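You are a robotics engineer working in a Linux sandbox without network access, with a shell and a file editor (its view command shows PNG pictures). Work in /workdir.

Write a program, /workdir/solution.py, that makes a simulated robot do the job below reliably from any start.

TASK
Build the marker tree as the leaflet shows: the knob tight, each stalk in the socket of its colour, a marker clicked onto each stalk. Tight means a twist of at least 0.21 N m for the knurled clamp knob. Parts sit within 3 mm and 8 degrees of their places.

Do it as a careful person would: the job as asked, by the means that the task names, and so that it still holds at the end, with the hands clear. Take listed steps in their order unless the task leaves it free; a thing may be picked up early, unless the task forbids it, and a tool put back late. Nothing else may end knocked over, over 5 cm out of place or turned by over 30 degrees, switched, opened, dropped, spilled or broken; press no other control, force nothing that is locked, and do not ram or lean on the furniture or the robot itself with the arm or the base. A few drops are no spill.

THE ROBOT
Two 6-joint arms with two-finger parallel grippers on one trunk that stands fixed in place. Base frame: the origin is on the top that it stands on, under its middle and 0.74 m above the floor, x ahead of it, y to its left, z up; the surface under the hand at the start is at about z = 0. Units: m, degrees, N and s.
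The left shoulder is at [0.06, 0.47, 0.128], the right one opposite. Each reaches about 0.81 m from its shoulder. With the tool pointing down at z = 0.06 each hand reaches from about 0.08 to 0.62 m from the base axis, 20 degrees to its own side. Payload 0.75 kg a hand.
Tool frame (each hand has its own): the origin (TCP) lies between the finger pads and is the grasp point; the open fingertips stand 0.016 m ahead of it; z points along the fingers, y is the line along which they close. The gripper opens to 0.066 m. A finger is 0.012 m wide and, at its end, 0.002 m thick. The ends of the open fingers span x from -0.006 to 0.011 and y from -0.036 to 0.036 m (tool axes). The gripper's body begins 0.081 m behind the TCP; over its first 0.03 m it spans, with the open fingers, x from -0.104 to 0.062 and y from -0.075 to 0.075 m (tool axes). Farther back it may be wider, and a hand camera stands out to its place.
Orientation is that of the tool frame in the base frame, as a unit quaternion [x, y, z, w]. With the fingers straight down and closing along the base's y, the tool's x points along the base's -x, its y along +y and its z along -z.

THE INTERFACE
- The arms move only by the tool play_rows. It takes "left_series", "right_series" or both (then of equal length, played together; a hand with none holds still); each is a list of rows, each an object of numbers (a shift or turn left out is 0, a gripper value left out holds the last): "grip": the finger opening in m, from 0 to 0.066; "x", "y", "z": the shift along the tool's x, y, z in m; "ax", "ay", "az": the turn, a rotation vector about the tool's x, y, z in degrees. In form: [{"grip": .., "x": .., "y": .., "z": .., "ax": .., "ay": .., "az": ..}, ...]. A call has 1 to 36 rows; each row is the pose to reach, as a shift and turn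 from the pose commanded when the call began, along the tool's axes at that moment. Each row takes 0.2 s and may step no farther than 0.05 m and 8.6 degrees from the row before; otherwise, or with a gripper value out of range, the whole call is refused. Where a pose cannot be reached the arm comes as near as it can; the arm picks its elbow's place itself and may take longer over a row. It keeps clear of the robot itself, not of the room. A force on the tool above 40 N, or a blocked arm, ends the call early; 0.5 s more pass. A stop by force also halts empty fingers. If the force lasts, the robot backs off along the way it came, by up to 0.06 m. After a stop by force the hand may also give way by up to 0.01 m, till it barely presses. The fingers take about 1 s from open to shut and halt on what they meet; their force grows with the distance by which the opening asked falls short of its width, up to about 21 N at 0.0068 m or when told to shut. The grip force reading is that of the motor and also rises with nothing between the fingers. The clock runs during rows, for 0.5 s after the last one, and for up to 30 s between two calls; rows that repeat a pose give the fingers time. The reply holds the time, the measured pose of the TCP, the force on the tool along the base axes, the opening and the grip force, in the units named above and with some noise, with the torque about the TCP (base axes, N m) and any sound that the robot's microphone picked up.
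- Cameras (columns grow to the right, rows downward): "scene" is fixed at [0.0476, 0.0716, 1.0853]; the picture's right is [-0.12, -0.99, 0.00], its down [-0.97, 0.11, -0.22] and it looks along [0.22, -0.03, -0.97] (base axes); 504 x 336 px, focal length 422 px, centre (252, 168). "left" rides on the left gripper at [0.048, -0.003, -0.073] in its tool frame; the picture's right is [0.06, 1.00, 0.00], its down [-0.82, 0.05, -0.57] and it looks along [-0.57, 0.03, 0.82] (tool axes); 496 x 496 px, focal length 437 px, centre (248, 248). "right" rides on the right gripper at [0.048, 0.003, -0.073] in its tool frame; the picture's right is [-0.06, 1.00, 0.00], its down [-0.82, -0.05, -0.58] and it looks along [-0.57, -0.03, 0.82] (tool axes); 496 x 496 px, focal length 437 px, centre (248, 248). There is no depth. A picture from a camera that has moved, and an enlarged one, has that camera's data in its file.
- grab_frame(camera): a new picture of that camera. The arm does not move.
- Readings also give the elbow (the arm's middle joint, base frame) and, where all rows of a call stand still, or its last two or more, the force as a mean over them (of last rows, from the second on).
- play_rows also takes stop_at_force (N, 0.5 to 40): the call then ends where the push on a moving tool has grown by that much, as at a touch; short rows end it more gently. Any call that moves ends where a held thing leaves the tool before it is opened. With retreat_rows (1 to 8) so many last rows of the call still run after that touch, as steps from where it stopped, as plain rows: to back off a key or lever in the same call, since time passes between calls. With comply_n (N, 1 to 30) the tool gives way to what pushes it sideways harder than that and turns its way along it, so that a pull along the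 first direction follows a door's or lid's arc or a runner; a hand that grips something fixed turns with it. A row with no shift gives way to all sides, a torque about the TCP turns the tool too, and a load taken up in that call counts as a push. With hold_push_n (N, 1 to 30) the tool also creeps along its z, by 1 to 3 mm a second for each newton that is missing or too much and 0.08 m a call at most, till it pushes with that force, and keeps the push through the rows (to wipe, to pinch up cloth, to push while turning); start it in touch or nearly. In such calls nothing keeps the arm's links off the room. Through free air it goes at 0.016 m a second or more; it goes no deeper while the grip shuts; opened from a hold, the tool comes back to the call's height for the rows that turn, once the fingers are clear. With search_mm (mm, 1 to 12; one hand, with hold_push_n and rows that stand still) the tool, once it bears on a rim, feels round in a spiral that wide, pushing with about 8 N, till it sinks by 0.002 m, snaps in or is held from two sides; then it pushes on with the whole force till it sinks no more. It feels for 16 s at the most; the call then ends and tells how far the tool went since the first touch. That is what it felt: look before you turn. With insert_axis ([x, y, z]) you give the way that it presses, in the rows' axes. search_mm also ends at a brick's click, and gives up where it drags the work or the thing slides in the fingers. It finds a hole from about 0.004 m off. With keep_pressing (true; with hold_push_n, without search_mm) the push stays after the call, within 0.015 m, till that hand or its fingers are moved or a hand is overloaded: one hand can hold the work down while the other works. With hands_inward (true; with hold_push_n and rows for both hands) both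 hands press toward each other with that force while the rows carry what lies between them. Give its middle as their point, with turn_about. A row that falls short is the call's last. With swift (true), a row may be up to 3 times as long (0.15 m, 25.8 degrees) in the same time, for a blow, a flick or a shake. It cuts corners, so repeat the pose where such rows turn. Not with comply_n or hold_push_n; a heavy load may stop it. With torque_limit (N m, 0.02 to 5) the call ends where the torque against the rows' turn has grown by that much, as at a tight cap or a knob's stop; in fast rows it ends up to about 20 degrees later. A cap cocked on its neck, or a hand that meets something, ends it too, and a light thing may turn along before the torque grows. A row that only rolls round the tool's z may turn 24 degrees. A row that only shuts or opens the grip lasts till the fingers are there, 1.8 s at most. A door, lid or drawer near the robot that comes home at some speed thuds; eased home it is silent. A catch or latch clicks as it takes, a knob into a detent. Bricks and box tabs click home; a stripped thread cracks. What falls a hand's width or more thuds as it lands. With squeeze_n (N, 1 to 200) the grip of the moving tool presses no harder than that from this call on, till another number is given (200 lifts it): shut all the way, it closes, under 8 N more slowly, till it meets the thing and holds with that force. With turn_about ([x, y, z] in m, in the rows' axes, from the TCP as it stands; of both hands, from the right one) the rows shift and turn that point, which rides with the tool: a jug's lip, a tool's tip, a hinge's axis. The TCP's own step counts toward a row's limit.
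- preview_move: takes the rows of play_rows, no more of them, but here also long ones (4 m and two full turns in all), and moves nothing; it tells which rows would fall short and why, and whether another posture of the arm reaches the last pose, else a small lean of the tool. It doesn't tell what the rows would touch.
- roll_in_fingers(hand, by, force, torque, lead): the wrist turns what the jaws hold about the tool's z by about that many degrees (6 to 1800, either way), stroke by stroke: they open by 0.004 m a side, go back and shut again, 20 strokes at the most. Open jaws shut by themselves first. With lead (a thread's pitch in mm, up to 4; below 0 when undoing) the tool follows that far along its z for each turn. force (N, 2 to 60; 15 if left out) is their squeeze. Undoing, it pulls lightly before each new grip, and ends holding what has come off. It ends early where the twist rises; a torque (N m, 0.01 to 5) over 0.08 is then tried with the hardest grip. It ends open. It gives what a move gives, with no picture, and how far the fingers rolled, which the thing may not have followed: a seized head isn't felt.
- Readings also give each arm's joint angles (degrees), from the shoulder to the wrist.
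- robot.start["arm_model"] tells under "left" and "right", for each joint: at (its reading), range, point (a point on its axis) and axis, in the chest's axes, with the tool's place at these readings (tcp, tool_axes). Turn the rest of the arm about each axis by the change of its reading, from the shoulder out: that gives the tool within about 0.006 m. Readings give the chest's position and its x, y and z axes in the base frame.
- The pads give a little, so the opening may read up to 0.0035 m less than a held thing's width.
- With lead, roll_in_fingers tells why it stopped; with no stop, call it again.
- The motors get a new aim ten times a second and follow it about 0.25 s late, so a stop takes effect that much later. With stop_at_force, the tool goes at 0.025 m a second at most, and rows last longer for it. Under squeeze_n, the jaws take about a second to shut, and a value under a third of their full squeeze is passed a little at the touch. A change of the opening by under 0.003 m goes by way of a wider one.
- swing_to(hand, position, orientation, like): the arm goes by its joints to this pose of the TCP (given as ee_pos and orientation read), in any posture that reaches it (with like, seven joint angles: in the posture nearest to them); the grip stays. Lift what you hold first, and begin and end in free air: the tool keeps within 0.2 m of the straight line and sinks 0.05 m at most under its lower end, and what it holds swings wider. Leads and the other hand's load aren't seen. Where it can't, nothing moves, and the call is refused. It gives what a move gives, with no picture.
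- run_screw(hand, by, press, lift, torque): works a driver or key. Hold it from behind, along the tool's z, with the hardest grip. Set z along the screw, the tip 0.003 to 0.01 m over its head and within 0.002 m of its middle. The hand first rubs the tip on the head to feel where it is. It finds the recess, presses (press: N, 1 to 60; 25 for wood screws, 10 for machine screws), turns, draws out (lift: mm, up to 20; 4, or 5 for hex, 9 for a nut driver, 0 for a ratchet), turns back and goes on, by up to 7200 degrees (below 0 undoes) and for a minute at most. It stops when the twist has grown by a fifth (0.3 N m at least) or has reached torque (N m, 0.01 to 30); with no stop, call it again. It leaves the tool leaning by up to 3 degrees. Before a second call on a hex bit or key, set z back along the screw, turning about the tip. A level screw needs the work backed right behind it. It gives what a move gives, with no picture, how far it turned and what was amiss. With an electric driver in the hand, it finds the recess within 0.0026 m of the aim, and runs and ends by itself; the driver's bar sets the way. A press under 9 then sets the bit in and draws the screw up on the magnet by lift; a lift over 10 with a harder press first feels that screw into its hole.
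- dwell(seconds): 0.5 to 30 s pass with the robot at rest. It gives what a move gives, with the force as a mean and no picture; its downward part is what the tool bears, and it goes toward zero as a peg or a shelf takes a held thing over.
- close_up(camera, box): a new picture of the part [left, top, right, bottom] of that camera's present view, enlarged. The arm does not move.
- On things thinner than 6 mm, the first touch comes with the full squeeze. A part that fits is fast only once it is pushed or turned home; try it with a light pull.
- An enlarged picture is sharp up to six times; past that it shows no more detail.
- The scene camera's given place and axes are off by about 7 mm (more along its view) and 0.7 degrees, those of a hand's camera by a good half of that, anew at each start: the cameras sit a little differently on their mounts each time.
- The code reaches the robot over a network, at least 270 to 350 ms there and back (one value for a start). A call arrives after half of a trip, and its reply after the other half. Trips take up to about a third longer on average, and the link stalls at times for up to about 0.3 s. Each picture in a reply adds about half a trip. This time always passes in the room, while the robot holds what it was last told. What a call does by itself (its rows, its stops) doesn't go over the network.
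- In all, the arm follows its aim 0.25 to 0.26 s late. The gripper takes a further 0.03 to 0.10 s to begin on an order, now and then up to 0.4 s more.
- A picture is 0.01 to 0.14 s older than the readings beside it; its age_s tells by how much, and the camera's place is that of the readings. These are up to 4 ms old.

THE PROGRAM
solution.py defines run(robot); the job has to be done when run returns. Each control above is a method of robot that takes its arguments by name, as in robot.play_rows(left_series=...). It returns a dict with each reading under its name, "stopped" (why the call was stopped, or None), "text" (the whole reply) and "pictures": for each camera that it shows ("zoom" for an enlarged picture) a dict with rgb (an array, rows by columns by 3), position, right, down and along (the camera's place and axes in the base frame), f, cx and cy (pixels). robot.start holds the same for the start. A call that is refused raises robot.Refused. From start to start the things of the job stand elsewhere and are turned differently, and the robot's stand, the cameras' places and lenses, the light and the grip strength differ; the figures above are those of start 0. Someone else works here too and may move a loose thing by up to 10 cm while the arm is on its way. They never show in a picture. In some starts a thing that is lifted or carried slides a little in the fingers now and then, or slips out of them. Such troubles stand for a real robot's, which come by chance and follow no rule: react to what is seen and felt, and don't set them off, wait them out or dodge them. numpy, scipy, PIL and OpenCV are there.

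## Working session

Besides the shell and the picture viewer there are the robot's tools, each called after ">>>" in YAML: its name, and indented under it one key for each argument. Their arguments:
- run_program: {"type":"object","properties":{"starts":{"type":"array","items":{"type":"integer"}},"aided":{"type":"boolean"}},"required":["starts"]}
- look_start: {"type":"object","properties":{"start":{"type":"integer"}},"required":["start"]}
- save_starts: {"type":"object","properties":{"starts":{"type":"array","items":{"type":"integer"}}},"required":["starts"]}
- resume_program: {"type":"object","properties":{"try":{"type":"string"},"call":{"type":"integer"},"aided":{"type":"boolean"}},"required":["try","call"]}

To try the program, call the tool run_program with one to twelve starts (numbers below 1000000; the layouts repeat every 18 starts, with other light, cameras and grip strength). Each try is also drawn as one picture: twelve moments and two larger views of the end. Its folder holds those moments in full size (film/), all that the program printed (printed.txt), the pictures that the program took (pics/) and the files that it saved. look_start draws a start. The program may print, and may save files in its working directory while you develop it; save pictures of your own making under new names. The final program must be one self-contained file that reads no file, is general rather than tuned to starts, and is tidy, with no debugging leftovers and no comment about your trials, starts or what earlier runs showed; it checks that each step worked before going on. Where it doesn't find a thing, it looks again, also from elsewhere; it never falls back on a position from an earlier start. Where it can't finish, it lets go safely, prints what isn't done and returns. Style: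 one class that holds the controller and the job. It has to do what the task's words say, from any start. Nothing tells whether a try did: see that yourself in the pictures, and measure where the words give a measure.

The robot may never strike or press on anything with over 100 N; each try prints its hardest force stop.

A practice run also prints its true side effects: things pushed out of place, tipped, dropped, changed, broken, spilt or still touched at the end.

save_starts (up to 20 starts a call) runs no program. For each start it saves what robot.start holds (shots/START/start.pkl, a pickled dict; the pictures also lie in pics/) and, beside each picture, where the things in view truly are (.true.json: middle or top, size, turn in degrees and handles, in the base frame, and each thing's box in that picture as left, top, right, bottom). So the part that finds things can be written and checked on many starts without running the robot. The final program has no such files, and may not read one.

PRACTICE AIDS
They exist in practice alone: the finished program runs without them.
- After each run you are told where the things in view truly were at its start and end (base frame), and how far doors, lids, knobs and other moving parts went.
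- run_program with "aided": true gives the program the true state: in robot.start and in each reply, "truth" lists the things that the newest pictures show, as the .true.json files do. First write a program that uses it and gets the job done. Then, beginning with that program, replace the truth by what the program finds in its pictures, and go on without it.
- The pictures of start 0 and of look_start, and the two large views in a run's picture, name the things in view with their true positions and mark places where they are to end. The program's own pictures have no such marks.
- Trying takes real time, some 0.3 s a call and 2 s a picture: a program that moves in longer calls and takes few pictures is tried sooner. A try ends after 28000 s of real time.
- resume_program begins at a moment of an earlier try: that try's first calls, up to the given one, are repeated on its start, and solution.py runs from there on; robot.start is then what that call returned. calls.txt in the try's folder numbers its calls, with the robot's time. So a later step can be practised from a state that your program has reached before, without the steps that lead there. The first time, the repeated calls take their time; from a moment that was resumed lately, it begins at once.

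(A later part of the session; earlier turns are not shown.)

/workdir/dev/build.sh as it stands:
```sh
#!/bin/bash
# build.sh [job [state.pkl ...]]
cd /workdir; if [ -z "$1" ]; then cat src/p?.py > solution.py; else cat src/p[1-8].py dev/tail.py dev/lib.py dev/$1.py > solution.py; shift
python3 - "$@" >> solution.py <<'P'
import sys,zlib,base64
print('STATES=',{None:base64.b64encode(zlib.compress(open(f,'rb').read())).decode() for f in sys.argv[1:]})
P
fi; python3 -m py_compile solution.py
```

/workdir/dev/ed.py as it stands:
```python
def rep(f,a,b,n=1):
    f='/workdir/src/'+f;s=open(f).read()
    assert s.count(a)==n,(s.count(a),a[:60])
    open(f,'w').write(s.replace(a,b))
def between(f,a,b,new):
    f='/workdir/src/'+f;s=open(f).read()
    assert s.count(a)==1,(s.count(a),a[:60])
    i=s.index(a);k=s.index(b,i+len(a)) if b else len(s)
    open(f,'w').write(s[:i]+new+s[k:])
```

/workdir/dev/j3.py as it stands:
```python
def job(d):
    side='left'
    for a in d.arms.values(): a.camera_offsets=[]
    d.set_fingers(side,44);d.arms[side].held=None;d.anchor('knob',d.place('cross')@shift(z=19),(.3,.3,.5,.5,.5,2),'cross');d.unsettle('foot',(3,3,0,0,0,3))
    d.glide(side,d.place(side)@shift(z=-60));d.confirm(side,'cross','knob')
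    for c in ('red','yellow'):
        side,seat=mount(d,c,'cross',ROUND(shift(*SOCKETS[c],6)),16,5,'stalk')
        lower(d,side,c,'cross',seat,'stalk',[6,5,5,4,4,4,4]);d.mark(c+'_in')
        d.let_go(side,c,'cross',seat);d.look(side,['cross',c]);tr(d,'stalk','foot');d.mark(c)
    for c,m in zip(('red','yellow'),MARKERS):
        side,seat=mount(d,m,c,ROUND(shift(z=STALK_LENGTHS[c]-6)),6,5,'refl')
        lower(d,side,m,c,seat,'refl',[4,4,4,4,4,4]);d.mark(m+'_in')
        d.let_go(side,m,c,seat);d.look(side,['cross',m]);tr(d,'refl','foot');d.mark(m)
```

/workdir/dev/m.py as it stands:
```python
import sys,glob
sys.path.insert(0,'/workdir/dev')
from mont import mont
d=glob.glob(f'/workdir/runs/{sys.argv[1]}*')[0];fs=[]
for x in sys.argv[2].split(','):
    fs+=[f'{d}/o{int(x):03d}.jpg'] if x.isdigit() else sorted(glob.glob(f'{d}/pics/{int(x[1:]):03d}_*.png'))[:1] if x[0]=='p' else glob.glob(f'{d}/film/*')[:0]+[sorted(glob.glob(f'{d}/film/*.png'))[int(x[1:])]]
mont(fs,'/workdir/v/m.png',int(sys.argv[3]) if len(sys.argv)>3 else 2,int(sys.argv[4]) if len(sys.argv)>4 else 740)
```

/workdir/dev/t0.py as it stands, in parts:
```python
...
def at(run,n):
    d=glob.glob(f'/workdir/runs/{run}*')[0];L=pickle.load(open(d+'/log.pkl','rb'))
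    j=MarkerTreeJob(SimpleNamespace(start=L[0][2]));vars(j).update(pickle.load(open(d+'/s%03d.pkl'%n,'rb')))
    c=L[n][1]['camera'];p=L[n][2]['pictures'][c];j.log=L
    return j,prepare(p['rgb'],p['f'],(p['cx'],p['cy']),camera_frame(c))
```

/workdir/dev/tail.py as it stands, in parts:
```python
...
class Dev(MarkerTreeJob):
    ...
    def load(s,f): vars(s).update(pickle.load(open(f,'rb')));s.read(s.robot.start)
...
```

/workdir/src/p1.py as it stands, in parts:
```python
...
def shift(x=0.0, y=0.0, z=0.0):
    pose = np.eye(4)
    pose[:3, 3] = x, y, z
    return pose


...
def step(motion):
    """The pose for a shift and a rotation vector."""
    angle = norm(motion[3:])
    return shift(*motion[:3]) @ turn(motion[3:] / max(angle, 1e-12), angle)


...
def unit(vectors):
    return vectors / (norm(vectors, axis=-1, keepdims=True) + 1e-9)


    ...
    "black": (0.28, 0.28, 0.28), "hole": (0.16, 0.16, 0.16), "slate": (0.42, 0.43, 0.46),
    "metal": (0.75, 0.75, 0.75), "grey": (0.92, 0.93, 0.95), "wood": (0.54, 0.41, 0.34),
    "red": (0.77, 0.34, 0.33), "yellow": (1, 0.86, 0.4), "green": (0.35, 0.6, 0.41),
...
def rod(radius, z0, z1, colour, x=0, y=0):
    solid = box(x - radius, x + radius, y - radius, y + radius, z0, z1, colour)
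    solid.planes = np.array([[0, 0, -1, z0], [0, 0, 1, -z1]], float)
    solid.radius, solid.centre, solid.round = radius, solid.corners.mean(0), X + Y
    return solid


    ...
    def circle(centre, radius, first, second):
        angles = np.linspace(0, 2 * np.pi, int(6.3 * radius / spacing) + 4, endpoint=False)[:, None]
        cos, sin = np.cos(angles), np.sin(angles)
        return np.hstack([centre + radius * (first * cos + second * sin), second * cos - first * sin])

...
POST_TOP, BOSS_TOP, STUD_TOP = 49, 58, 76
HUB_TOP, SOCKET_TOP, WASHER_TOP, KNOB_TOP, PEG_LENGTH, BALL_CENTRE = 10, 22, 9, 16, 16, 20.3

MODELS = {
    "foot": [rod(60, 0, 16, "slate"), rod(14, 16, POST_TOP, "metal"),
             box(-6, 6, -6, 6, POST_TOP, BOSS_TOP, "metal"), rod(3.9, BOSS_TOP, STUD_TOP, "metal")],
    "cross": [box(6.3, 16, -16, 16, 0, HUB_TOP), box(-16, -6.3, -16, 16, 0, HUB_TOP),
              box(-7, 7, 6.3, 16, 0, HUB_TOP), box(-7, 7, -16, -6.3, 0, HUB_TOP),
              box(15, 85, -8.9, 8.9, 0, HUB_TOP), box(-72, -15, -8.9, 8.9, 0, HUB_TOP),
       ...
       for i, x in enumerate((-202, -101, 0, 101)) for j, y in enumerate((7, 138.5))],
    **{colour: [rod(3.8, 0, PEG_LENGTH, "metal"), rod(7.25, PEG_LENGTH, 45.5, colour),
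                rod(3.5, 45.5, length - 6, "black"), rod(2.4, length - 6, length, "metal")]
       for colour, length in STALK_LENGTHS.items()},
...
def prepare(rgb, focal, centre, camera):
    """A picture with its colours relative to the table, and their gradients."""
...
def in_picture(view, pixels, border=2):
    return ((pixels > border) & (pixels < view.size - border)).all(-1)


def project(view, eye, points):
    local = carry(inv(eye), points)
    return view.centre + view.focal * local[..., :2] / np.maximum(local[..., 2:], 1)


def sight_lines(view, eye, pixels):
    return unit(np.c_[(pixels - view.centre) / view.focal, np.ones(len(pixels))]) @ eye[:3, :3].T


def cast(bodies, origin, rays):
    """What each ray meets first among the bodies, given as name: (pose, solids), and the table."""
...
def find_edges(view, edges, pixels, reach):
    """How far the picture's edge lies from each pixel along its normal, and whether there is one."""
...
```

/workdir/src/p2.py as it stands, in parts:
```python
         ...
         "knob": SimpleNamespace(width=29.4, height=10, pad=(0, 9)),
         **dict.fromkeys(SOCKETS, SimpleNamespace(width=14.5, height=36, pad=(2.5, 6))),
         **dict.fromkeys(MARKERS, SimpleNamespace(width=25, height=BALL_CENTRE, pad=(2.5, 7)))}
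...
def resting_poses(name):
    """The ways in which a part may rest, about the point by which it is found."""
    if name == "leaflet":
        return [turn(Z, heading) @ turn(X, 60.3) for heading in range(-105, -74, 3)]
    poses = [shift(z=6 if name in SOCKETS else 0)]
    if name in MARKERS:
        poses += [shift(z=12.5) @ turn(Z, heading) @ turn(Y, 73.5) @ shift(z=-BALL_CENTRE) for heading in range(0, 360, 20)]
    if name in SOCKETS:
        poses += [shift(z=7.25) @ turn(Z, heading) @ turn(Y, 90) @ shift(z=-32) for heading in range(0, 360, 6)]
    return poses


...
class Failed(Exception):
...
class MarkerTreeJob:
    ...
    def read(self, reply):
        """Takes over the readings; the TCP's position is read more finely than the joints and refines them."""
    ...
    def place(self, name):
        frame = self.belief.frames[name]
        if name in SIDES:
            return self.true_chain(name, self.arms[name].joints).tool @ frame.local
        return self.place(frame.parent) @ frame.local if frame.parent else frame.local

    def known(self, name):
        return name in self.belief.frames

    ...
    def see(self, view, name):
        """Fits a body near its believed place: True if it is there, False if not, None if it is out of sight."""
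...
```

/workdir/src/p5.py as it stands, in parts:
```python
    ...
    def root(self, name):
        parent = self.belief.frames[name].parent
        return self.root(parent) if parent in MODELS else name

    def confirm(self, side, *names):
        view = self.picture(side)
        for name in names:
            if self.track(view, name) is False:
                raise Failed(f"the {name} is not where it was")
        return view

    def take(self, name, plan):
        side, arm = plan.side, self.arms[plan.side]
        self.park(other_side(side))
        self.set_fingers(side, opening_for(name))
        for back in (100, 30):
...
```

View /workdir/v/m.png

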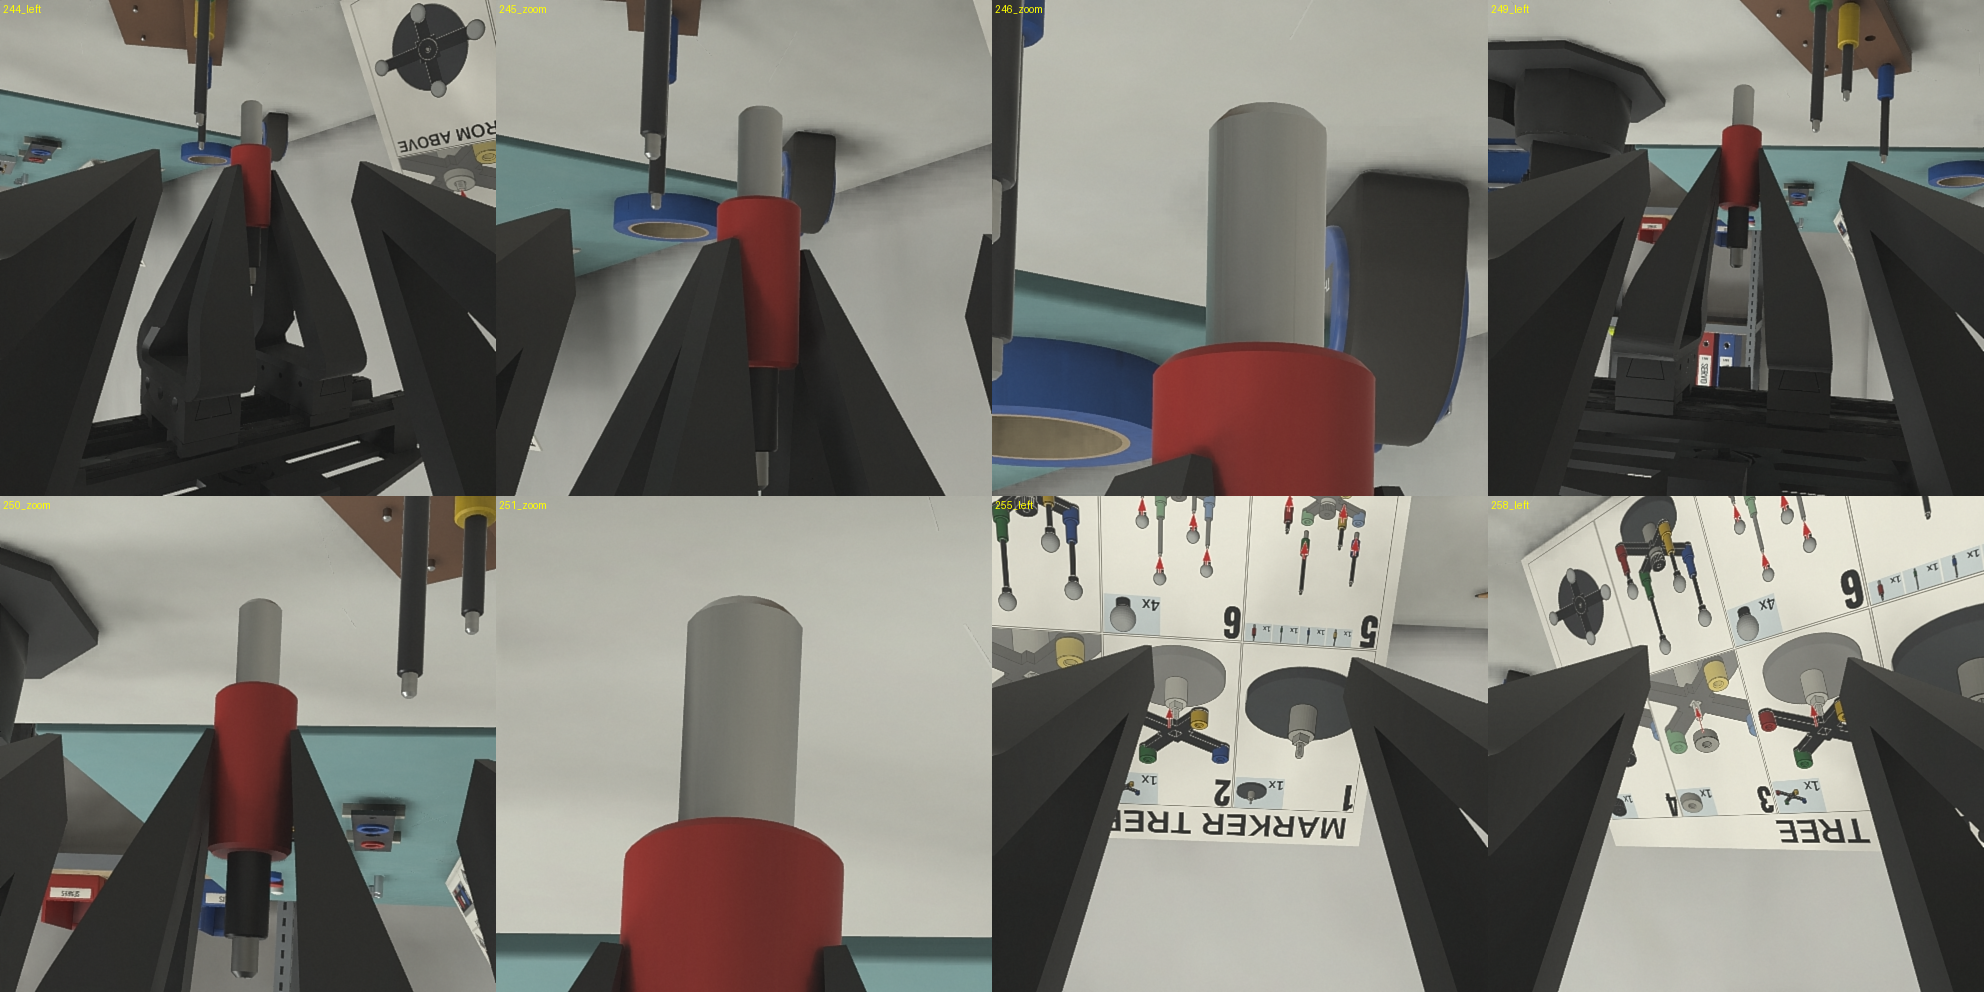

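```bash
cd /workdir && export OMP_NUM_THREADS=1 OPENBLAS_NUM_THREADS=1 && cat > dev/t15.py <<'E'
exec(open('/workdir/dev/t0.py').read())
from scipy.optimize import least_squares
np.set_printoptions(precision=2)
L=pickle.load(open('/workdir/runs/018_start0/log.pkl','rb'))
views=[]
for n in (4,9):
    j,v=at('018',n);p=L[n+1][2]['pictures']['zoom'];z=prepare(p['rgb'],p['f'],(p['cx'],p['cy']),v.camera)
    views.append([z,inv(j.place('red'))@j.place(v.camera),None])
for n in (9,11,17):
    j,v=at('016',n);views.append([v,inv(j.place('red'))@j.place(v.camera),j])
def model(g):
    rp,z0,z1,rs,z2,rh,z3,rt,z4=g
    return [rod(rp,z0,z1,'metal'),rod(rs,z1,z2,'red'),rod(rh,z2,z3,'black'),rod(rt,z3,z4,'metal')]
g=np.array([3.9,.5,16,7.25,45.5,3.6,61.5,2.4,68])
def pts(g,eye,sil=False):
    S=model(g);out=[]
    for k,s in enumerate(S):
        r=s.radius;lo,hi=s.corners[:,2].min(),s.corners[:,2].max()
        a=np.linspace(0,2*np.pi,48,endpoint=False)
        for zz in (lo,hi): out.append(np.c_[r*np.cos(a),r*np.sin(a),np.full(48,zz),-np.sin(a),np.cos(a),0*a])
        b=np.arctan2(eye[1,3],eye[0,3]);c=np.arccos(r/norm(eye[:2,3]))
        for sg in (1,-1):
            t=np.linspace(lo+.7,hi-.7,20);out.append(np.c_[np.full(20,r*np.cos(b+sg*c)),np.full(20,r*np.sin(b+sg*c)),t,0*t,0*t,1+0*t])
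    return np.vstack(out)
# manual start for the side views
from PIL import Image
for i,(a,b) in enumerate((((264,110),(266,490)),((260,105),(243,478)))):
    v,eye,_=views[i]
    f=lambda x:np.r_[(project(v,eye@step(x),np.array([[0,0,.5],[0,0,68.]]))-[a,b]).ravel(),x*[.01,.01,.01,.3,.3,.3]]
    views[i][1]=eye@step(least_squares(f,np.zeros(6)).x)
X0=np.r_[g,np.zeros(6*len(views))];x=X0.copy()
for it,reach in enumerate((8,6,4,3,3,2,2)):
    obs=[]
    for i,(v,eye,j) in enumerate(views):
        e=step(x[9+6*i:15+6*i])@eye;P=pts(x[:9],e);B={'red':(np.eye(4),model(x[:9]))}
        px=project(v,e,P[:,:3]);nr=unit(project(v,e,P[:,:3]+.05*P[:,3:])-px)[:,::-1]*(1,-1)
        one,oth=(cast(B,e[:3,3],sight_lines(v,e,px+.7*s*nr)) for s in (1,-1))
        con=one.tone-oth.tone
        keep=(norm(con,axis=1)>0)&(np.minimum(one.depth,oth.depth)>norm(P[:,:3]-e[:3,3],axis=1)-3)&in_picture(v,px)
        E=SimpleNamespace(normals=nr,sure=np.zeros(len(px),bool),contrast=con)
        m,fd=find_edges(v,E,px,reach);k=keep&fd;obs.append((k,(px+nr*m[:,None])[k],nr[k]))
    def res(x):
        r=[]
        for i,(v,eye,j) in enumerate(views):
            e=step(x[9+6*i:15+6*i])@eye;k,t,nr=obs[i]
            r.append(((project(v,e,pts(x[:9],e)[k,:3])-t)*nr).sum(1))
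        return np.concatenate(r+[(x[9:]*.1),[(x[1]-.5)*100,(x[8]-68.1)*100]])
    x=least_squares(res,x,loss='cauchy',f_scale=reach/4).x;print(x[:9])
ims=[]
for i,(v,eye,j) in enumerate(views):
    e=step(x[9+6*i:15+6*i])@eye;im=cv2.resize(v.rgb,None,fx=2,fy=2,interpolation=cv2.INTER_CUBIC)
    for a in project(v,e,pts(x[:9],e)[obs[i][0],:3]): cv2.circle(im,(int((a[0]*2-.5)*16),int((a[1]*2-.5)*16)),14,(0,255,0),-1,cv2.LINE_AA,4)
    ims.append(im[130:,340:680]);print(x[9+6*i:15+6*i])
cv2.imwrite('/workdir/v/m.png',np.hstack(ims)[...,::-1])
E
python3 dev/t15.py
```

```text
Traceback (most recent call last):
  File "/workdir/dev/t15.py", line 7, in <module>
    j,v=at('018',n);p=L[n+1][2]['pictures']['zoom'];z=prepare(p['rgb'],p['f'],(p['cx'],p['cy']),v.camera)
        ~~^^^^^^^^^
  File "<string>", line 28, in at
  File "<string>", line 556, in __init__
KeyError: 'scene'
```

View /workdir/v/m.png

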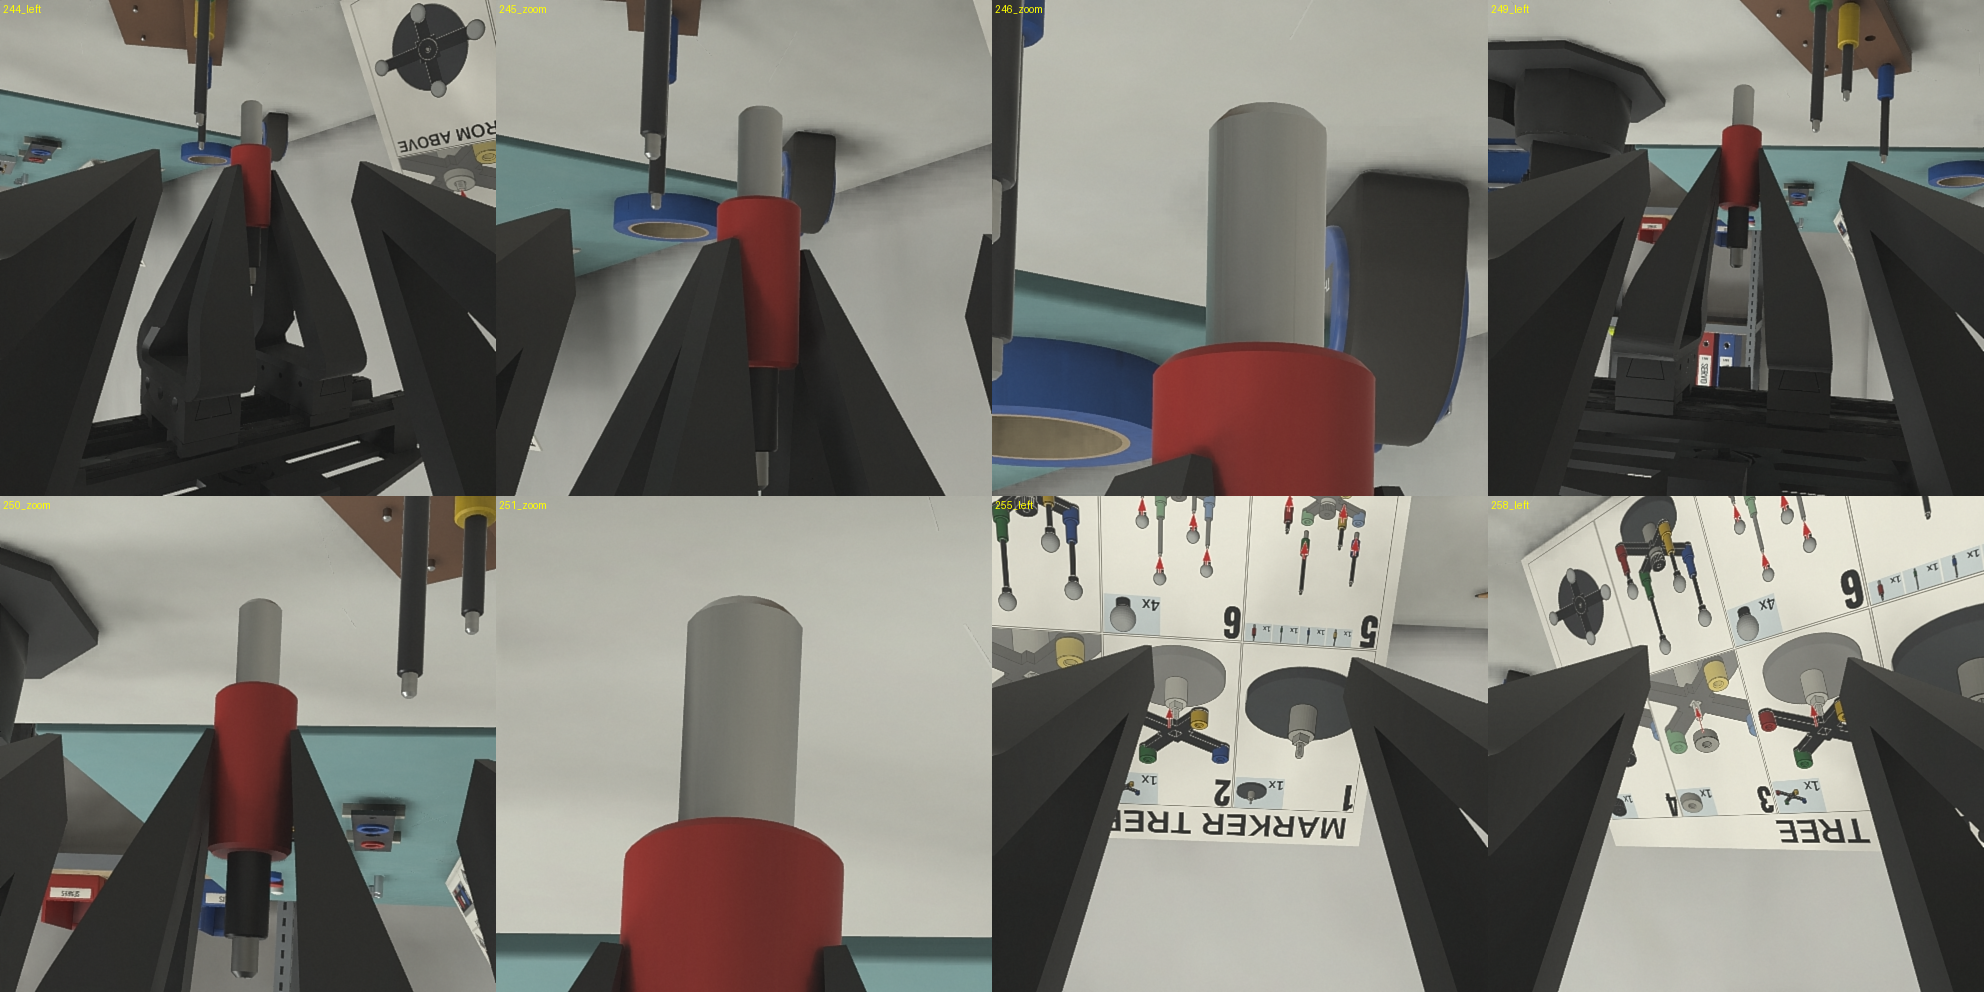

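```bash
cd /workdir && export OMP_NUM_THREADS=1 OPENBLAS_NUM_THREADS=1 && sed -i "s/j=MarkerTreeJob(SimpleNamespace(start=L\[0\]\[2\]));vars(j)/j=MarkerTreeJob.__new__(MarkerTreeJob);vars(j)/" dev/t0.py && python3 dev/t15.py
```

```text
Traceback (most recent call last):
  File "/workdir/dev/t15.py", line 7, in <module>
    j,v=at('018',n);p=L[n+1][2]['pictures']['zoom'];z=prepare(p['rgb'],p['f'],(p['cx'],p['cy']),v.camera)
        ~~^^^^^^^^^
  File "<string>", line 28, in at
FileNotFoundError: [Errno 2] No such file or directory: '/workdir/runs/018_start0/s009.pkl'
```

```bash
cd /workdir && export OMP_NUM_THREADS=1 OPENBLAS_NUM_THREADS=1 && ls runs/018_start0/s*.pkl; sed -i 's/for n in (4,9):/for n in (4,8):/' dev/t15.py; python3 dev/t15.py
```

```text
runs/018_start0/s004.pkl
runs/018_start0/s008.pkl
runs/018_start0/s014.pkl
runs/018_start0/s016.pkl
[ 3.95  0.5  15.24  7.47 46.19  3.89 61.48  2.34 68.1 ]
[ 3.97  0.5  15.41  7.51 46.54  3.92 61.72  2.42 68.1 ]
[ 3.99  0.5  15.83  7.58 46.53  3.95 61.87  2.47 68.1 ]
[ 3.99  0.5  17.13  7.6  46.59  3.95 61.87  2.47 68.1 ]
[ 3.99  0.5  17.14  7.58 46.62  3.93 61.9   2.47 68.1 ]
[ 3.99  0.5  17.11  7.57 46.71  3.93 61.91  2.46 68.1 ]
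[ 3.99  0.5  17.21  7.57 46.72  3.93 61.92  2.45 68.1 ]
[ 1.8   2.86  0.65  0.58  1.16 23.1 ]
[ 4.69  0.77  0.71  0.01  0.46 14.03]
[ 0.22 -0.88  2.44 -0.24 -0.59 -3.33]
[-0.38 -0.34  3.13 -0.09 -1.02 12.07]
[-0.78 -0.21  4.1  -0.44 -1.66 10.96]
```

View /workdir/v/m.png

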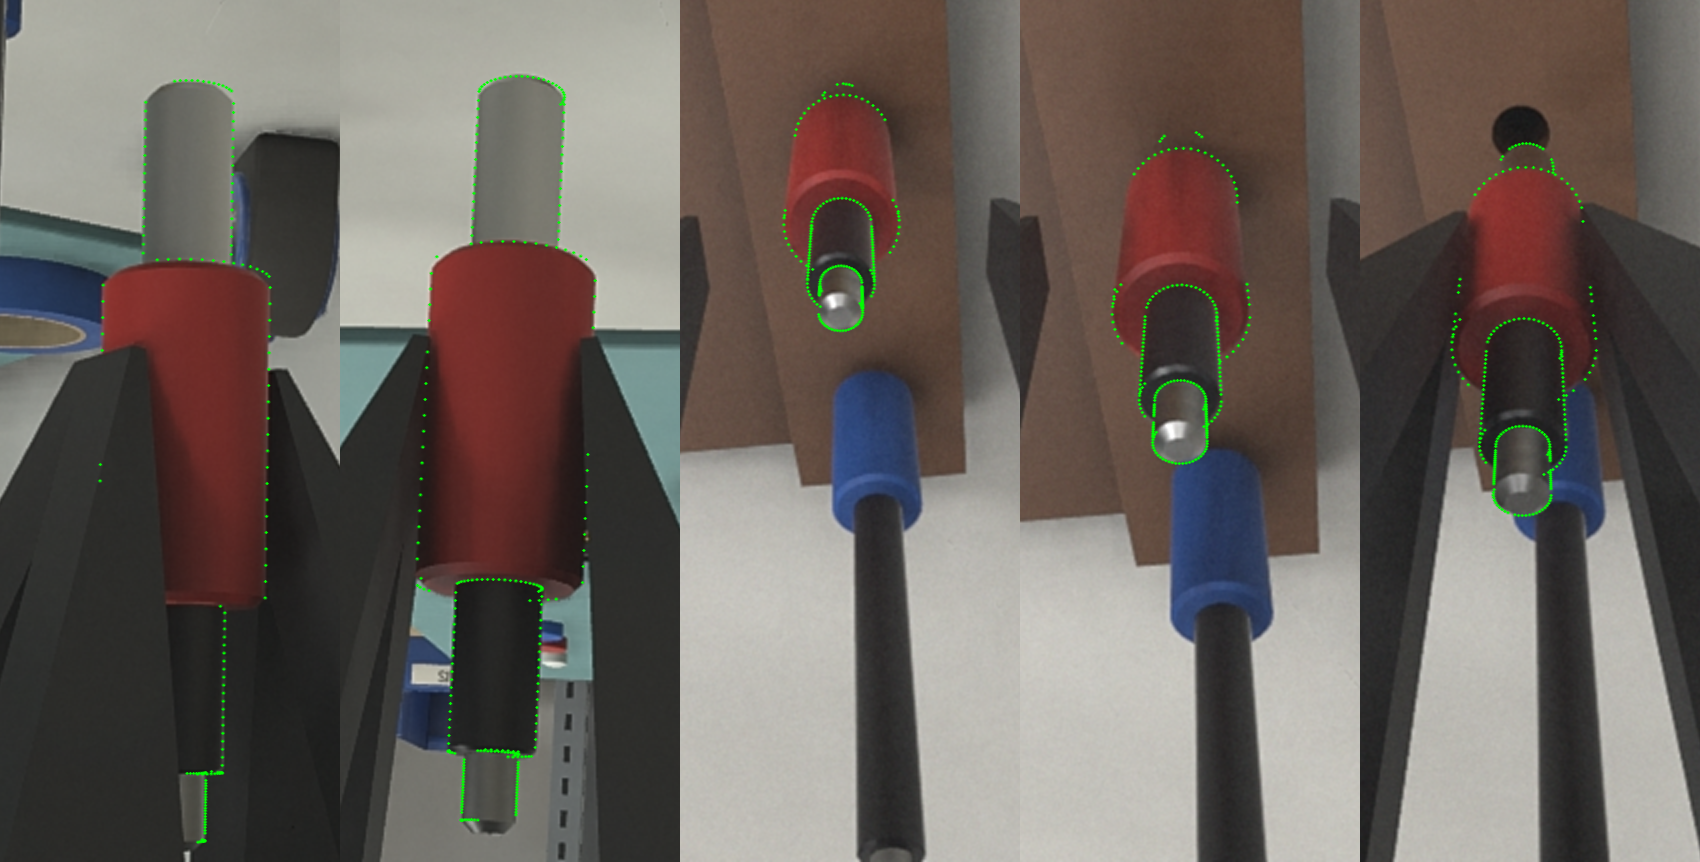

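```bash
cd /workdir && export OMP_NUM_THREADS=1 OPENBLAS_NUM_THREADS=1 && PYTHONPATH=$PYTHONPATH:/workdir/dev python3 - <<'E'
from ed import *
rep('p1.py','''[rod(3.8, 0, PEG_LENGTH, "metal"), rod(7.25, PEG_LENGTH, 45.5, colour),
                rod(3.5, 45.5, length - 6, "black"), rod(2.4, length - 6, length, "metal")]''','''[rod(3.95, 0.7, 16.8, "steel"), rod(7.5, 16.8, 45.7, colour),
                rod(3.92, 46.3, length - TIP_LENGTH, "black"), rod(2.45, length - TIP_LENGTH, length - 0.9, "steel")]''')
rep('p1.py','''HUB_TOP, SOCKET_TOP, WASHER_TOP, KNOB_TOP, PEG_LENGTH, BALL_CENTRE = 10, 22, 9, 16, 16, 20.3''','''HUB_TOP, SOCKET_TOP, WASHER_TOP, KNOB_TOP = 10, 22, 9, 16
PEG_LENGTH, TIP_LENGTH, BALL_CENTRE = 16, 7, 20.3''')
rep('p1.py','''"metal": (0.75, 0.75, 0.75),''','''"metal": (0.75, 0.75, 0.75), "steel": (0.6, 0.6, 0.6),''')
rep('p2.py','width=14.5','width=15')
rep('p2.py','shift(z=7.25)','shift(z=7.5)')
rep('p5.py','''                raise Failed(f"the {name} is not where it was")
        return view
''','''                raise Failed(f"the {name} is not where it was")
        roots = [self.root(name) for name in names]
        for other in MODELS:
            if self.known(other) and other not in names and self.root(other) in roots:
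                self.see(view, other)
        return view
''')
s=open('dev/j3.py').read().replace('STALK_LENGTHS[c]-6)),6','STALK_LENGTHS[c]-7)),7');open('dev/j3.py','w').write(s)
E
dev/build.sh j3 runs/013_start0/m_snug.pkl
```

```text
(no output)
```

>>> resume_program:
  try: "013_start0"
  call: 183
  aided: true

```text
start 0: the program ran to its end; ended at 571 s after 111 calls; force stops 0; side effects: mt ball3 is still touched; picture: runs/019_start0/film.png
truly, at the start (base frame, m): marker foot middle [0.244, -0.057, 0.038], turned 165.0 degrees; marker cross middle [0.182, 0.268, 0.011], turned 111.0 degrees; thick washer middle [0.368, -0.015, 0.005], turned 161.0 degrees; marker stalk middle [0.394, -0.346, 0.04], turned -64.0 degrees; marker stalk middle [0.35, -0.252, 0.07], turned -64.0 degrees; marker stalk middle [0.417, -0.393, 0.06], turned -64.0 degrees; marker stalk middle [0.372, -0.299, 0.05], turned -64.0 degrees; knurled clamp knob middle [0.399, 0.044, 0.008], turned 118.0 degrees; reflecting marker middle [0.268, -0.174, 0.016], turned 120.0 degrees; reflecting marker middle [0.329, -0.172, 0.016], turned 153.0 degrees; reflecting marker middle [0.433, -0.114, 0.016], turned 125.0 degrees; reflecting marker middle [0.227, -0.249, 0.016], turned 24.0 degrees; marker rack middle [0.354, -0.336, 0.01], turned -64.0 degrees; pencil middle [0.645, 0.375, 0.004], turned -78.0 degrees
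truly, at the end (base frame, m): marker foot middle [0.246, -0.054, 0.038], turned 168.0 degrees; marker cross middle [0.253, -0.052, 0.061], turned -14.0 degrees; thick washer middle [0.245, -0.054, 0.064], turned 149.0 degrees; marker stalk middle [0.328, -0.074, 0.089], turned 45.0 degrees; marker stalk middle [0.418, -0.392, 0.06], turned -65.0 degrees; marker stalk middle [0.234, -0.104, 0.099], turned 30.0 degrees; knurled clamp knob middle [0.246, -0.054, 0.077], turned 48.0 degrees; reflecting marker middle [0.329, -0.172, 0.016], turned 153.0 degrees; reflecting marker middle [0.433, -0.114, 0.016], turned 125.0 degrees; reflecting marker middle [0.234, -0.103, 0.204], turned -4.0 degrees; marker rack middle [0.355, -0.335, 0.01], turned -65.0 degrees; leaflet middle [0.581, -0.06, 0.133], turned -92.0 degrees
Traceback (most recent call last):
  File "solution.py", line 1316, in run
    try: job(d)
         ~~~^^^
  File "solution.py", line 1356, in job
    side,seat=mount(d,m,c,ROUND(shift(z=STALK_LENGTHS[c]-7)),7,5,'refl')
              ~~~~~^^^^^^^^^^^^^^^^^^^^^^^^^^^^^^^^^^^^^^^^^^^^^^^^^^^^^
  File "solution.py", line 1331, in mount
    d.line_up(side,name,parent,seat,entry,entry);st(d,side,name,parent,seat,'lined');tr(d,key,'foot');d.mark(name+'_lined')
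    ~~~~~~~~~^^^^^^^^^^^^^^^^^^^^^^^^^^^^^^^^^^^
  File "solution.py", line 1238, in line_up
    self.confirm(side, name, parent)
    ~~~~~~~~~~~~^^^^^^^^^^^^^^^^^^^^
  File "solution.py", line 1198, in confirm
    raise Failed(f"the {name} is not where it was")
<run_path>.Failed: the second marker is not where it was
```

```bash
cd /workdir && grep -v "  see\|\] move" runs/019_start0/dev.txt | sed 's/TRUTH.*/TRUTH/' | cut -c1-200 | head -90; ls runs/019_start0/o*.jpg | sed 's/.*o0*//;s/.jpg//' | paste -sd,
```

```text
[3 t378 r11] PLAN red right 2.2979230450705064 [  2.5  -0.   42.    0.  180.   -0. ]
[12 t401 r39] steer [-0.3 -1.2 -6.2  0.   0.4 -0.3] -> [ 0.1  0.4 -0.2  0.2 -0.1 -0.1]
[15 t405 r46] TRUTH
[15 t405 r46] open 13.700000000000001 [-1.5  0.   0.7  0.3  0.2  0.3]
[20 t419 r75] steer [ 0.2  1.2 -4.8  0.4 -0.1 -0. ] -> [-0.4  1.2 -2.8  0.3  0.  -0. ]
[21 t420 r76] steer [-0.4  1.2 -3.7  0.3  0.  -0. ] -> [ 0.4  1.2 -0.1  0.1 -0.2  0.1]
[23 t423 r83] steer [ 0.2  0.8 -1.   0.1 -0.2  0.2] -> [-0.3  0.9  0.2  0.1 -0.1  0.2]
[24 t424 r85] steer [-0.3  0.9 -0.   0.1 -0.1  0.2] -> [-0.3  1.   0.5  0.2 -0.2  0.3]
[25 t426 r87] steer [-0.3  1.  -0.   0.2 -0.2  0.3] -> [-1.3 -1.5  0.3 -0.4  0.   0.3]
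[26 t427 r89] steer [-1.3 -1.5 -0.  -0.4  0.   0.3] -> [ 0.2 -0.5  0.5 -0.2 -0.3  0.4]
[26 t427 r89] STATE lined [ 0.3  0.5 16.5  0.3  0.1 -0.4] F [-0.8, -0.6, 0.5] open 13.7
[26 t427 r89] TRUTH
[26 t427 r89] MARK red_lined
[27 t428 r94] STATE down 6 [ 0.9  0.4 13.8  0.4 -0.1 -0.4] F [0.5, 1.4, 2.8] open 13.7
[28 t429 r99] STATE down 5 [ 0.3 -0.1  8.9  0.4 -0.  -0.5] F [1.4, 0.7, 2.2] open 13.7
[29 t431 r104] STATE down 5 [ 0.  -0.   3.3  0.4 -0.1 -0.5] F [1.4, 1.1, 2.8] open 13.7
[30 t432 r107] STATE down 4 [ 0.6 -0.1  0.2  0.4 -0.1 -0.5] F [0.2, 1.1, 2.8] open 13.7
[31 t433 r110] STATE down 4 [ 0.7 -0.1 -1.3  0.4 -0.2 -0.5] F [1.8, 2.2, 10.1] open 13.7
[32 t434 r113] STATE down 4 [ 1.1 -0.  -1.4  0.4 -0.4 -0.5] F [2.3, 0.9, 14.0] open 13.7
[33 t436 r116] STATE down 4 [ 2.3 -1.3 -2.8  0.5 -0.9 -0.7] F [1.3, 0.9, 15.1] open 13.7
[34 t436 r118] TRUTH
[34 t436 r118] MARK red_in
[37 t441 r128] TRUTH
[37 t441 r128] MARK red
[37 t441 r129] PLAN yellow right 3.2466102073476195 [  2.2   1.3  42.  -46.6 173.9   0. ]
[45 t457 r155] steer [-0.1  0.6 -4.3  0.1 -0.   0.1] -> [-0.7 -0.1 -2.  -0.   0.1  0.1]
[46 t458 r156] steer [-0.7 -0.1 -2.  -0.   0.1  0.1] -> [-1.  -0.4 -0.3 -0.   0.1  0.1]
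[49 t463 r165] TRUTH
[49 t463 r165] open 13.799999999999999 [ 0.5 -0.4 -0.1 -0.8 -0.4  0.4]
[54 t478 r196] steer [-0.6 -0.1 -6.9  0.2 -0.2 -0.2] -> [ 0.7  0.7 -0.1  0.4 -0.4  0.1]
[55 t479 r199] steer [ 0.7  0.7 -3.2  0.4 -0.4  0.1] -> [ 0.3  0.2  0.9  0.  -0.2  0.1]
[56 t479 r202] STATE lined [-0.4 -0.1 17.4  0.1  0.2 -0.2] F [1.7, 2.2, 2.9] open 13.8
[56 t479 r202] TRUTH
[56 t479 r202] MARK yellow_lined
[57 t482 r207] STATE down 6 [-0.8 -0.3 14.1  0.2  0.  -0.2] F [1.1, 0.2, 3.1] open 13.8
[58 t484 r211] STATE down 5 [-0.7 -0.1  9.1  0.2 -0.  -0.2] F [1.9, 2.0, 3.1] open 13.7
[59 t485 r215] STATE down 5 [-0.5  0.   4.3  0.2 -0.1 -0.2] F [1.0, 1.1, 2.8] open 13.7
[60 t487 r219] STATE down 4 [-0.5 -0.2 -0.3  0.2 -0.1 -0.2] F [1.2, 0.9, 2.3] open 13.7
[61 t488 r222] STATE down 4 [-0.3 -0.2 -1.   0.3 -0.2 -0.2] F [1.0, 1.1, 11.3] open 13.8
[62 t489 r225] STATE down 4 [ 0.2  0.1 -1.2  0.4 -0.4 -0.2] F [0.2, 0.1, 15.8] open 13.8
[63 t490 r229] STATE down 4 [ 0.3  0.9 -1.9  0.7 -0.8 -0.2] F [0.3, -0.9, 17.5] open 13.8
[64 t490 r231] TRUTH
[64 t490 r231] MARK yellow_in
[67 t495 r244] TRUTH
[67 t495 r244] MARK yellow
[67 t495 r244] PLAN first marker right 2.2718667459425386 [  2.4  -0.6  27.3  23.5 178.5  -0. ]
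[75 t512 r270] steer [-0.5  0.2 -5.   0.2  0.  -0.2] -> [ 0.2 -0.7  0.  -0.  -0.1 -0. ]
[78 t517 r281] TRUTH
[78 t517 r281] open 23.2 [ 0.2 -0.2  0.1 -0.1 -0.   0.2]
[83 t529 r304] steer [-0.5  0.3 -7.1  0.2  0.1  0.3] -> [-0.2  0.6  0.1  0.2  0.2  0.2]
[84 t530 r306] steer [-0.2  0.6 -3.1  0.2  0.2  0.2] -> [ 0.8 -0.8 -2.6 -0.2 -0.1  0.1]
[86 t533 r314] steer [ 0.6 -0.3 -2.9 -0.2 -0.1  0.2] -> [-0.8  0.7 -1.5 -0.2  0.   0.3]
[87 t534 r316] steer [-0.8  0.7 -1.9 -0.2  0.   0.3] -> [-0.3  0.8  1.3 -0.1 -0.2  0.3]
[88 t535 r319] steer [-0.3  0.8  0.  -0.1 -0.2  0.3] -> [-0.1  1.1  0.6  0.1 -0.4  0.3]
[88 t535 r319] STATE lined [-1.  -0.6  7.   0.3  0.2 -0.3] F [-2.0, -3.0, -0.8] open 23.2
[88 t535 r319] TRUTH
[88 t535 r319] MARK first marker_lined
[89 t536 r322] STATE down 4 [ 0.3 -0.6  5.4  0.2 -0.1 -0.3] F [0.5, 2.3, 3.4] open 23.2
[90 t538 r326] play_rows  heard: snap
[90 t538 r326] STATE down 4 [-0.1 -0.3  1.4  0.3 -0.  -0.3] F [1.9, 3.2, 4.9] open 23.2
[91 t539 r330] STATE down 4 [ 0.9 -0.5  1.2  0.2 -0.9 -0.3] F [3.3, 5.3, 10.2] open 23.2
[92 t540 r334] STATE down 4 [ 1.9 -0.8  1.3  0.1 -1.4 -0.3] F [2.3, 4.0, 13.7] open 23.2
[93 t541 r338] STATE down 4 [ 1.7 -0.7 -2.2  0.1 -1.5 -0.3] F [-0.2, -0.1, 10.4] open 21.5
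[94 t543 r342] STATE down 4 [ 2.7 -0.6 -2.7  0.2 -1.7 -0.2] F [2.4, 3.7, 14.5] open 21.3
[95 t543 r344] TRUTH
[95 t543 r344] MARK first marker_in
[98 t547 r354] TRUTH
[98 t547 r354] MARK first marker
[98 t547 r354] PLAN second marker right 1.6790477030674782 [   0.     2.5   27.3 -127.3  127.3    0. ]
[106 t562 r379] steer [ 0.3  1.4 -5.  -0.1 -0.1 -0. ] -> [-0.4  0.5  0.6  0.  -0.2 -0.1]
[109 t566 r387] TRUTH
[109 t566 r387] open 22.599999999999998 [ 0.5  2.   1.4  0.3 -1.3 -0.3]
[111 t571 r397] Traceback (most recent call last):
  File "solution.py", line 1316, in run
    try: job(d)
         ~~~^^^
  File "solution.py", line 1356, in job
    side,seat=mount(d,m,c,ROUND(shift(z=STALK_LENGTHS[c]-7)),7,5,'refl')
              ~~~~~^^^^^^^^^^^^^^^^^^^^^^^^^^^^^^^^^^^^^^^^^^^^^^^^^^^^^
  File "solution.py", line 1331, in mount
    d.line_up(side,name,parent,seat,entry,entry);st(d,side,name,parent,seat,'lined');tr(d,key,'foot');d.mark(name+'_lined')
    ~~~~~~~~~^^^^^^^^^^^^^^^^^^^^^^^^^^^^^^^^^^^
  File "solution.py", line 1238, in line_up
    self.confirm(side, name, parent)
    ~~~~~~~~~~~~^^^^^^^^^^^^^^^^^^^^
  File "solution.py", line 1198, in confirm
    raise Failed(f"the {name} is not where it was")
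<run_path>.Failed: the second marker is not where it was

[111 t571 r397] left offsets [ 0.  -1.7  1.4 -1.2 -2.8  2.1] sag [ 0.    0.12 -0.19  0.26  0.33  0.  ] cam [-1.9  2.1  1.7  0.1 -0.   0. ] lag [ 0.05  0.14  0.01 -0.01 -0.11 -0.01  0.02 -0.22 -0.38 -0
3,7,9,11,15,17,19,22,34,37,40,42,44,49,51,53,56,64,67,70,72,74,78,80,82,85,95,98,101,103,105,109,111
```

```bash
cd /workdir && grep "^\[\(78\|88\|95\|98\|109\) .*TRUTH" runs/019_start0/dev.txt | cut -c1-420; grep "^\[\(7[0-9]\|8[0-9]\|9[89]\|10[0-9]\|11[01]\) .*  see" runs/019_start0/dev.txt | grep marker | cut -c1-150; python3 - <<'E'
import pickle
L=pickle.load(open('/workdir/runs/019_start0/log.pkl','rb'))
print(L[90][2].keys()); print(L[90][2].get('heard'))
E
python3 dev/m.py 019 22,34,85,95,109,111 3 640
```

```text
[78 t517 r281] TRUTH reflecting marker [ 269. -172.   43.] y119.0 t0; reflecting marker [ 329. -172.   16.] y153.0 t0; reflecting marker [ 433. -114.   16.] y125.0 t0; reflecting marker [ 227. -249.   16.] y24.0 t0;
[88 t535 r319] TRUTH marker foot [246. -54.  38.] y168.0 t0; reflecting marker [329. -75. 139.] y-179.0 t1; reflecting marker [ 329. -172.   16.] y153.0 t0; reflecting marker [ 433. -114.   16.] y125.0 t0; reflecting marker [ 227. -249.   16.] y24.0 t0;
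[95 t543 r344] TRUTH marker foot [246. -54.  38.] y168.0 t0; reflecting marker [331. -72. 133.] y-179.0 t2; reflecting marker [ 329. -172.   16.] y153.0 t0; reflecting marker [ 433. -114.   16.] y125.0 t0; reflecting marker [ 227. -249.   16.] y24.0 t0;
[98 t547 r354] TRUTH marker foot [246. -54.  38.] y168.0 t0; reflecting marker [328. -74. 133.] y-179.0 t0; reflecting marker [ 329. -172.   16.] y153.0 t0; reflecting marker [ 433. -114.   16.] y125.0 t0; reflecting marker [ 227. -249.   16.] y24.0 t0;
[109 t566 r387] TRUTH reflecting marker [328. -74. 133.] y-179.0 t0; reflecting marker [ 329. -172.   16.] y153.0 t0; reflecting marker [ 433. -114.   16.] y125.0 t0; reflecting marker [ 227. -248.   43.] y24.0 t1;
[70 t504 r258]   see r first marker True sup 0.80 chi 7 [-1.1 -1.9 -0.4 -0.1  0.1  0. ] [ 282.3 -171.3   -0.1]
[70 t504 r258]   see r first marker True sup 0.81 chi 0 [-1.1 -1.8 -0.3 -0.  -0.   0. ] [ 281.3 -173.    -0.2]
[72 t507 r262]   see r first marker True sup 0.95 chi 1 [-0.2  0.2 -0.5 -0.  -0.   0. ] [ 282.3 -171.3   -0.1]
[74 t510 r267]   see r first marker True sup 0.96 chi 2 [ 0.1  0.4  0.2 -0.   0.  -0. ] [ 282.3 -171.3   -0.1]
[78 t517 r281]   see r first marker True sup 0.70 chi 0 [-0.4  0.1 -0.6  0.1 -0.  -0. ] [ 283.4 -169.5   26.2]
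[78 t517 r281]   see r first marker True sup 0.70 chi 0 [-0.4  0.1 -0.6  0.1 -0.  -0. ] [ 283.4 -169.5   26.2]
[80 t523 r294]   see r first marker True sup 0.66 chi 1 [-0.  0. -0. -0.  0.  0.] [342.2 -69.3 168.9]
[80 t523 r294]   see r first marker True sup 0.66 chi 0 [-0.   0.  -0.1 -0.  -0.   0. ] [342.2 -69.3 168.8]
[82 t526 r300]   see r first marker True sup 0.63 chi 0 [-0. -0. -0. -0.  0.  0.] [342.9 -71.  136.2]
[82 t526 r300]   see r first marker True sup 0.62 chi 0 [-0.1  0.   0.   0.   0.1  0. ] [342.8 -71.  136.3]
[85 t530 r308]   see r first marker True sup 0.60 chi 0 [-0.  0. -0.  0. -0.  0.] [341.3 -69.9 128.3]
[85 t530 r308]   see r first marker True sup 0.62 chi 2 [ 1.4  0.  -3.1  0.1 -0.2  0. ] [342.  -68.7 125.1]
[98 t547 r354]   see r first marker True sup 0.99 chi 5 [-0.3  0.5  0.9 -0.5 -0.3 -0. ] [341.7 -70.7 116.8]
[101 t554 r366]   see r second marker True sup 0.87 chi 25 [-2.6  2.9  1.1  0.2  0.2  0. ] [ 241.6 -246.4   -0.7]
[103 t557 r371]   see r second marker True sup 0.89 chi 12 [-1.   1.1  0.4 -0.1 -0.1  0. ] [ 241.5 -246.4   -0.7]
[105 t560 r376]   see r second marker True sup 0.97 chi 10 [-0.5  0.8 -0.6 -0.1 -0.   0. ] [ 241.5 -246.3   -0.7]
[109 t566 r387]   see r second marker True sup 0.62 chi 1 [ 0.3  0.5 -0.6 -0.2 -0.8 -0. ] [ 241.8 -245.    26.5]
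[109 t566 r387]   see r second marker True sup 0.63 chi 0 [ 0.3  0.5 -0.7 -0.2 -0.9 -0. ] [ 241.8 -245.    26.5]
[111 t571 r397]   see r second marker False sup 0.50 chi 2 [ 0.  0.  0. -0. -0.  0.] [ 246.3 -100.9  188.3]
[111 t571 r397]   see r second marker False sup 0.50 chi 0 [ 0.  0.  0. -0. -0.  0.] [ 246.3 -100.9  188.3]
dict_keys(['stopped', 'text', 't', 'left_ee_pos', 'left_orientation', 'left_force', 'left_ft_torque', 'left_gripper_width', 'left_grip_force', 'left_joint angles', 'left_elbow', 'right_ee_pos', 'right_orientation', 'right_force', 'right_ft_torque', 'right_gripper_width', 'right_grip_force', 'right_joint angles', 'right_elbow', "right joints allow a turn about the tool's z of", 'chest position', 'chest axes', 'heard', 'truth', 'pictures'])
snap
```

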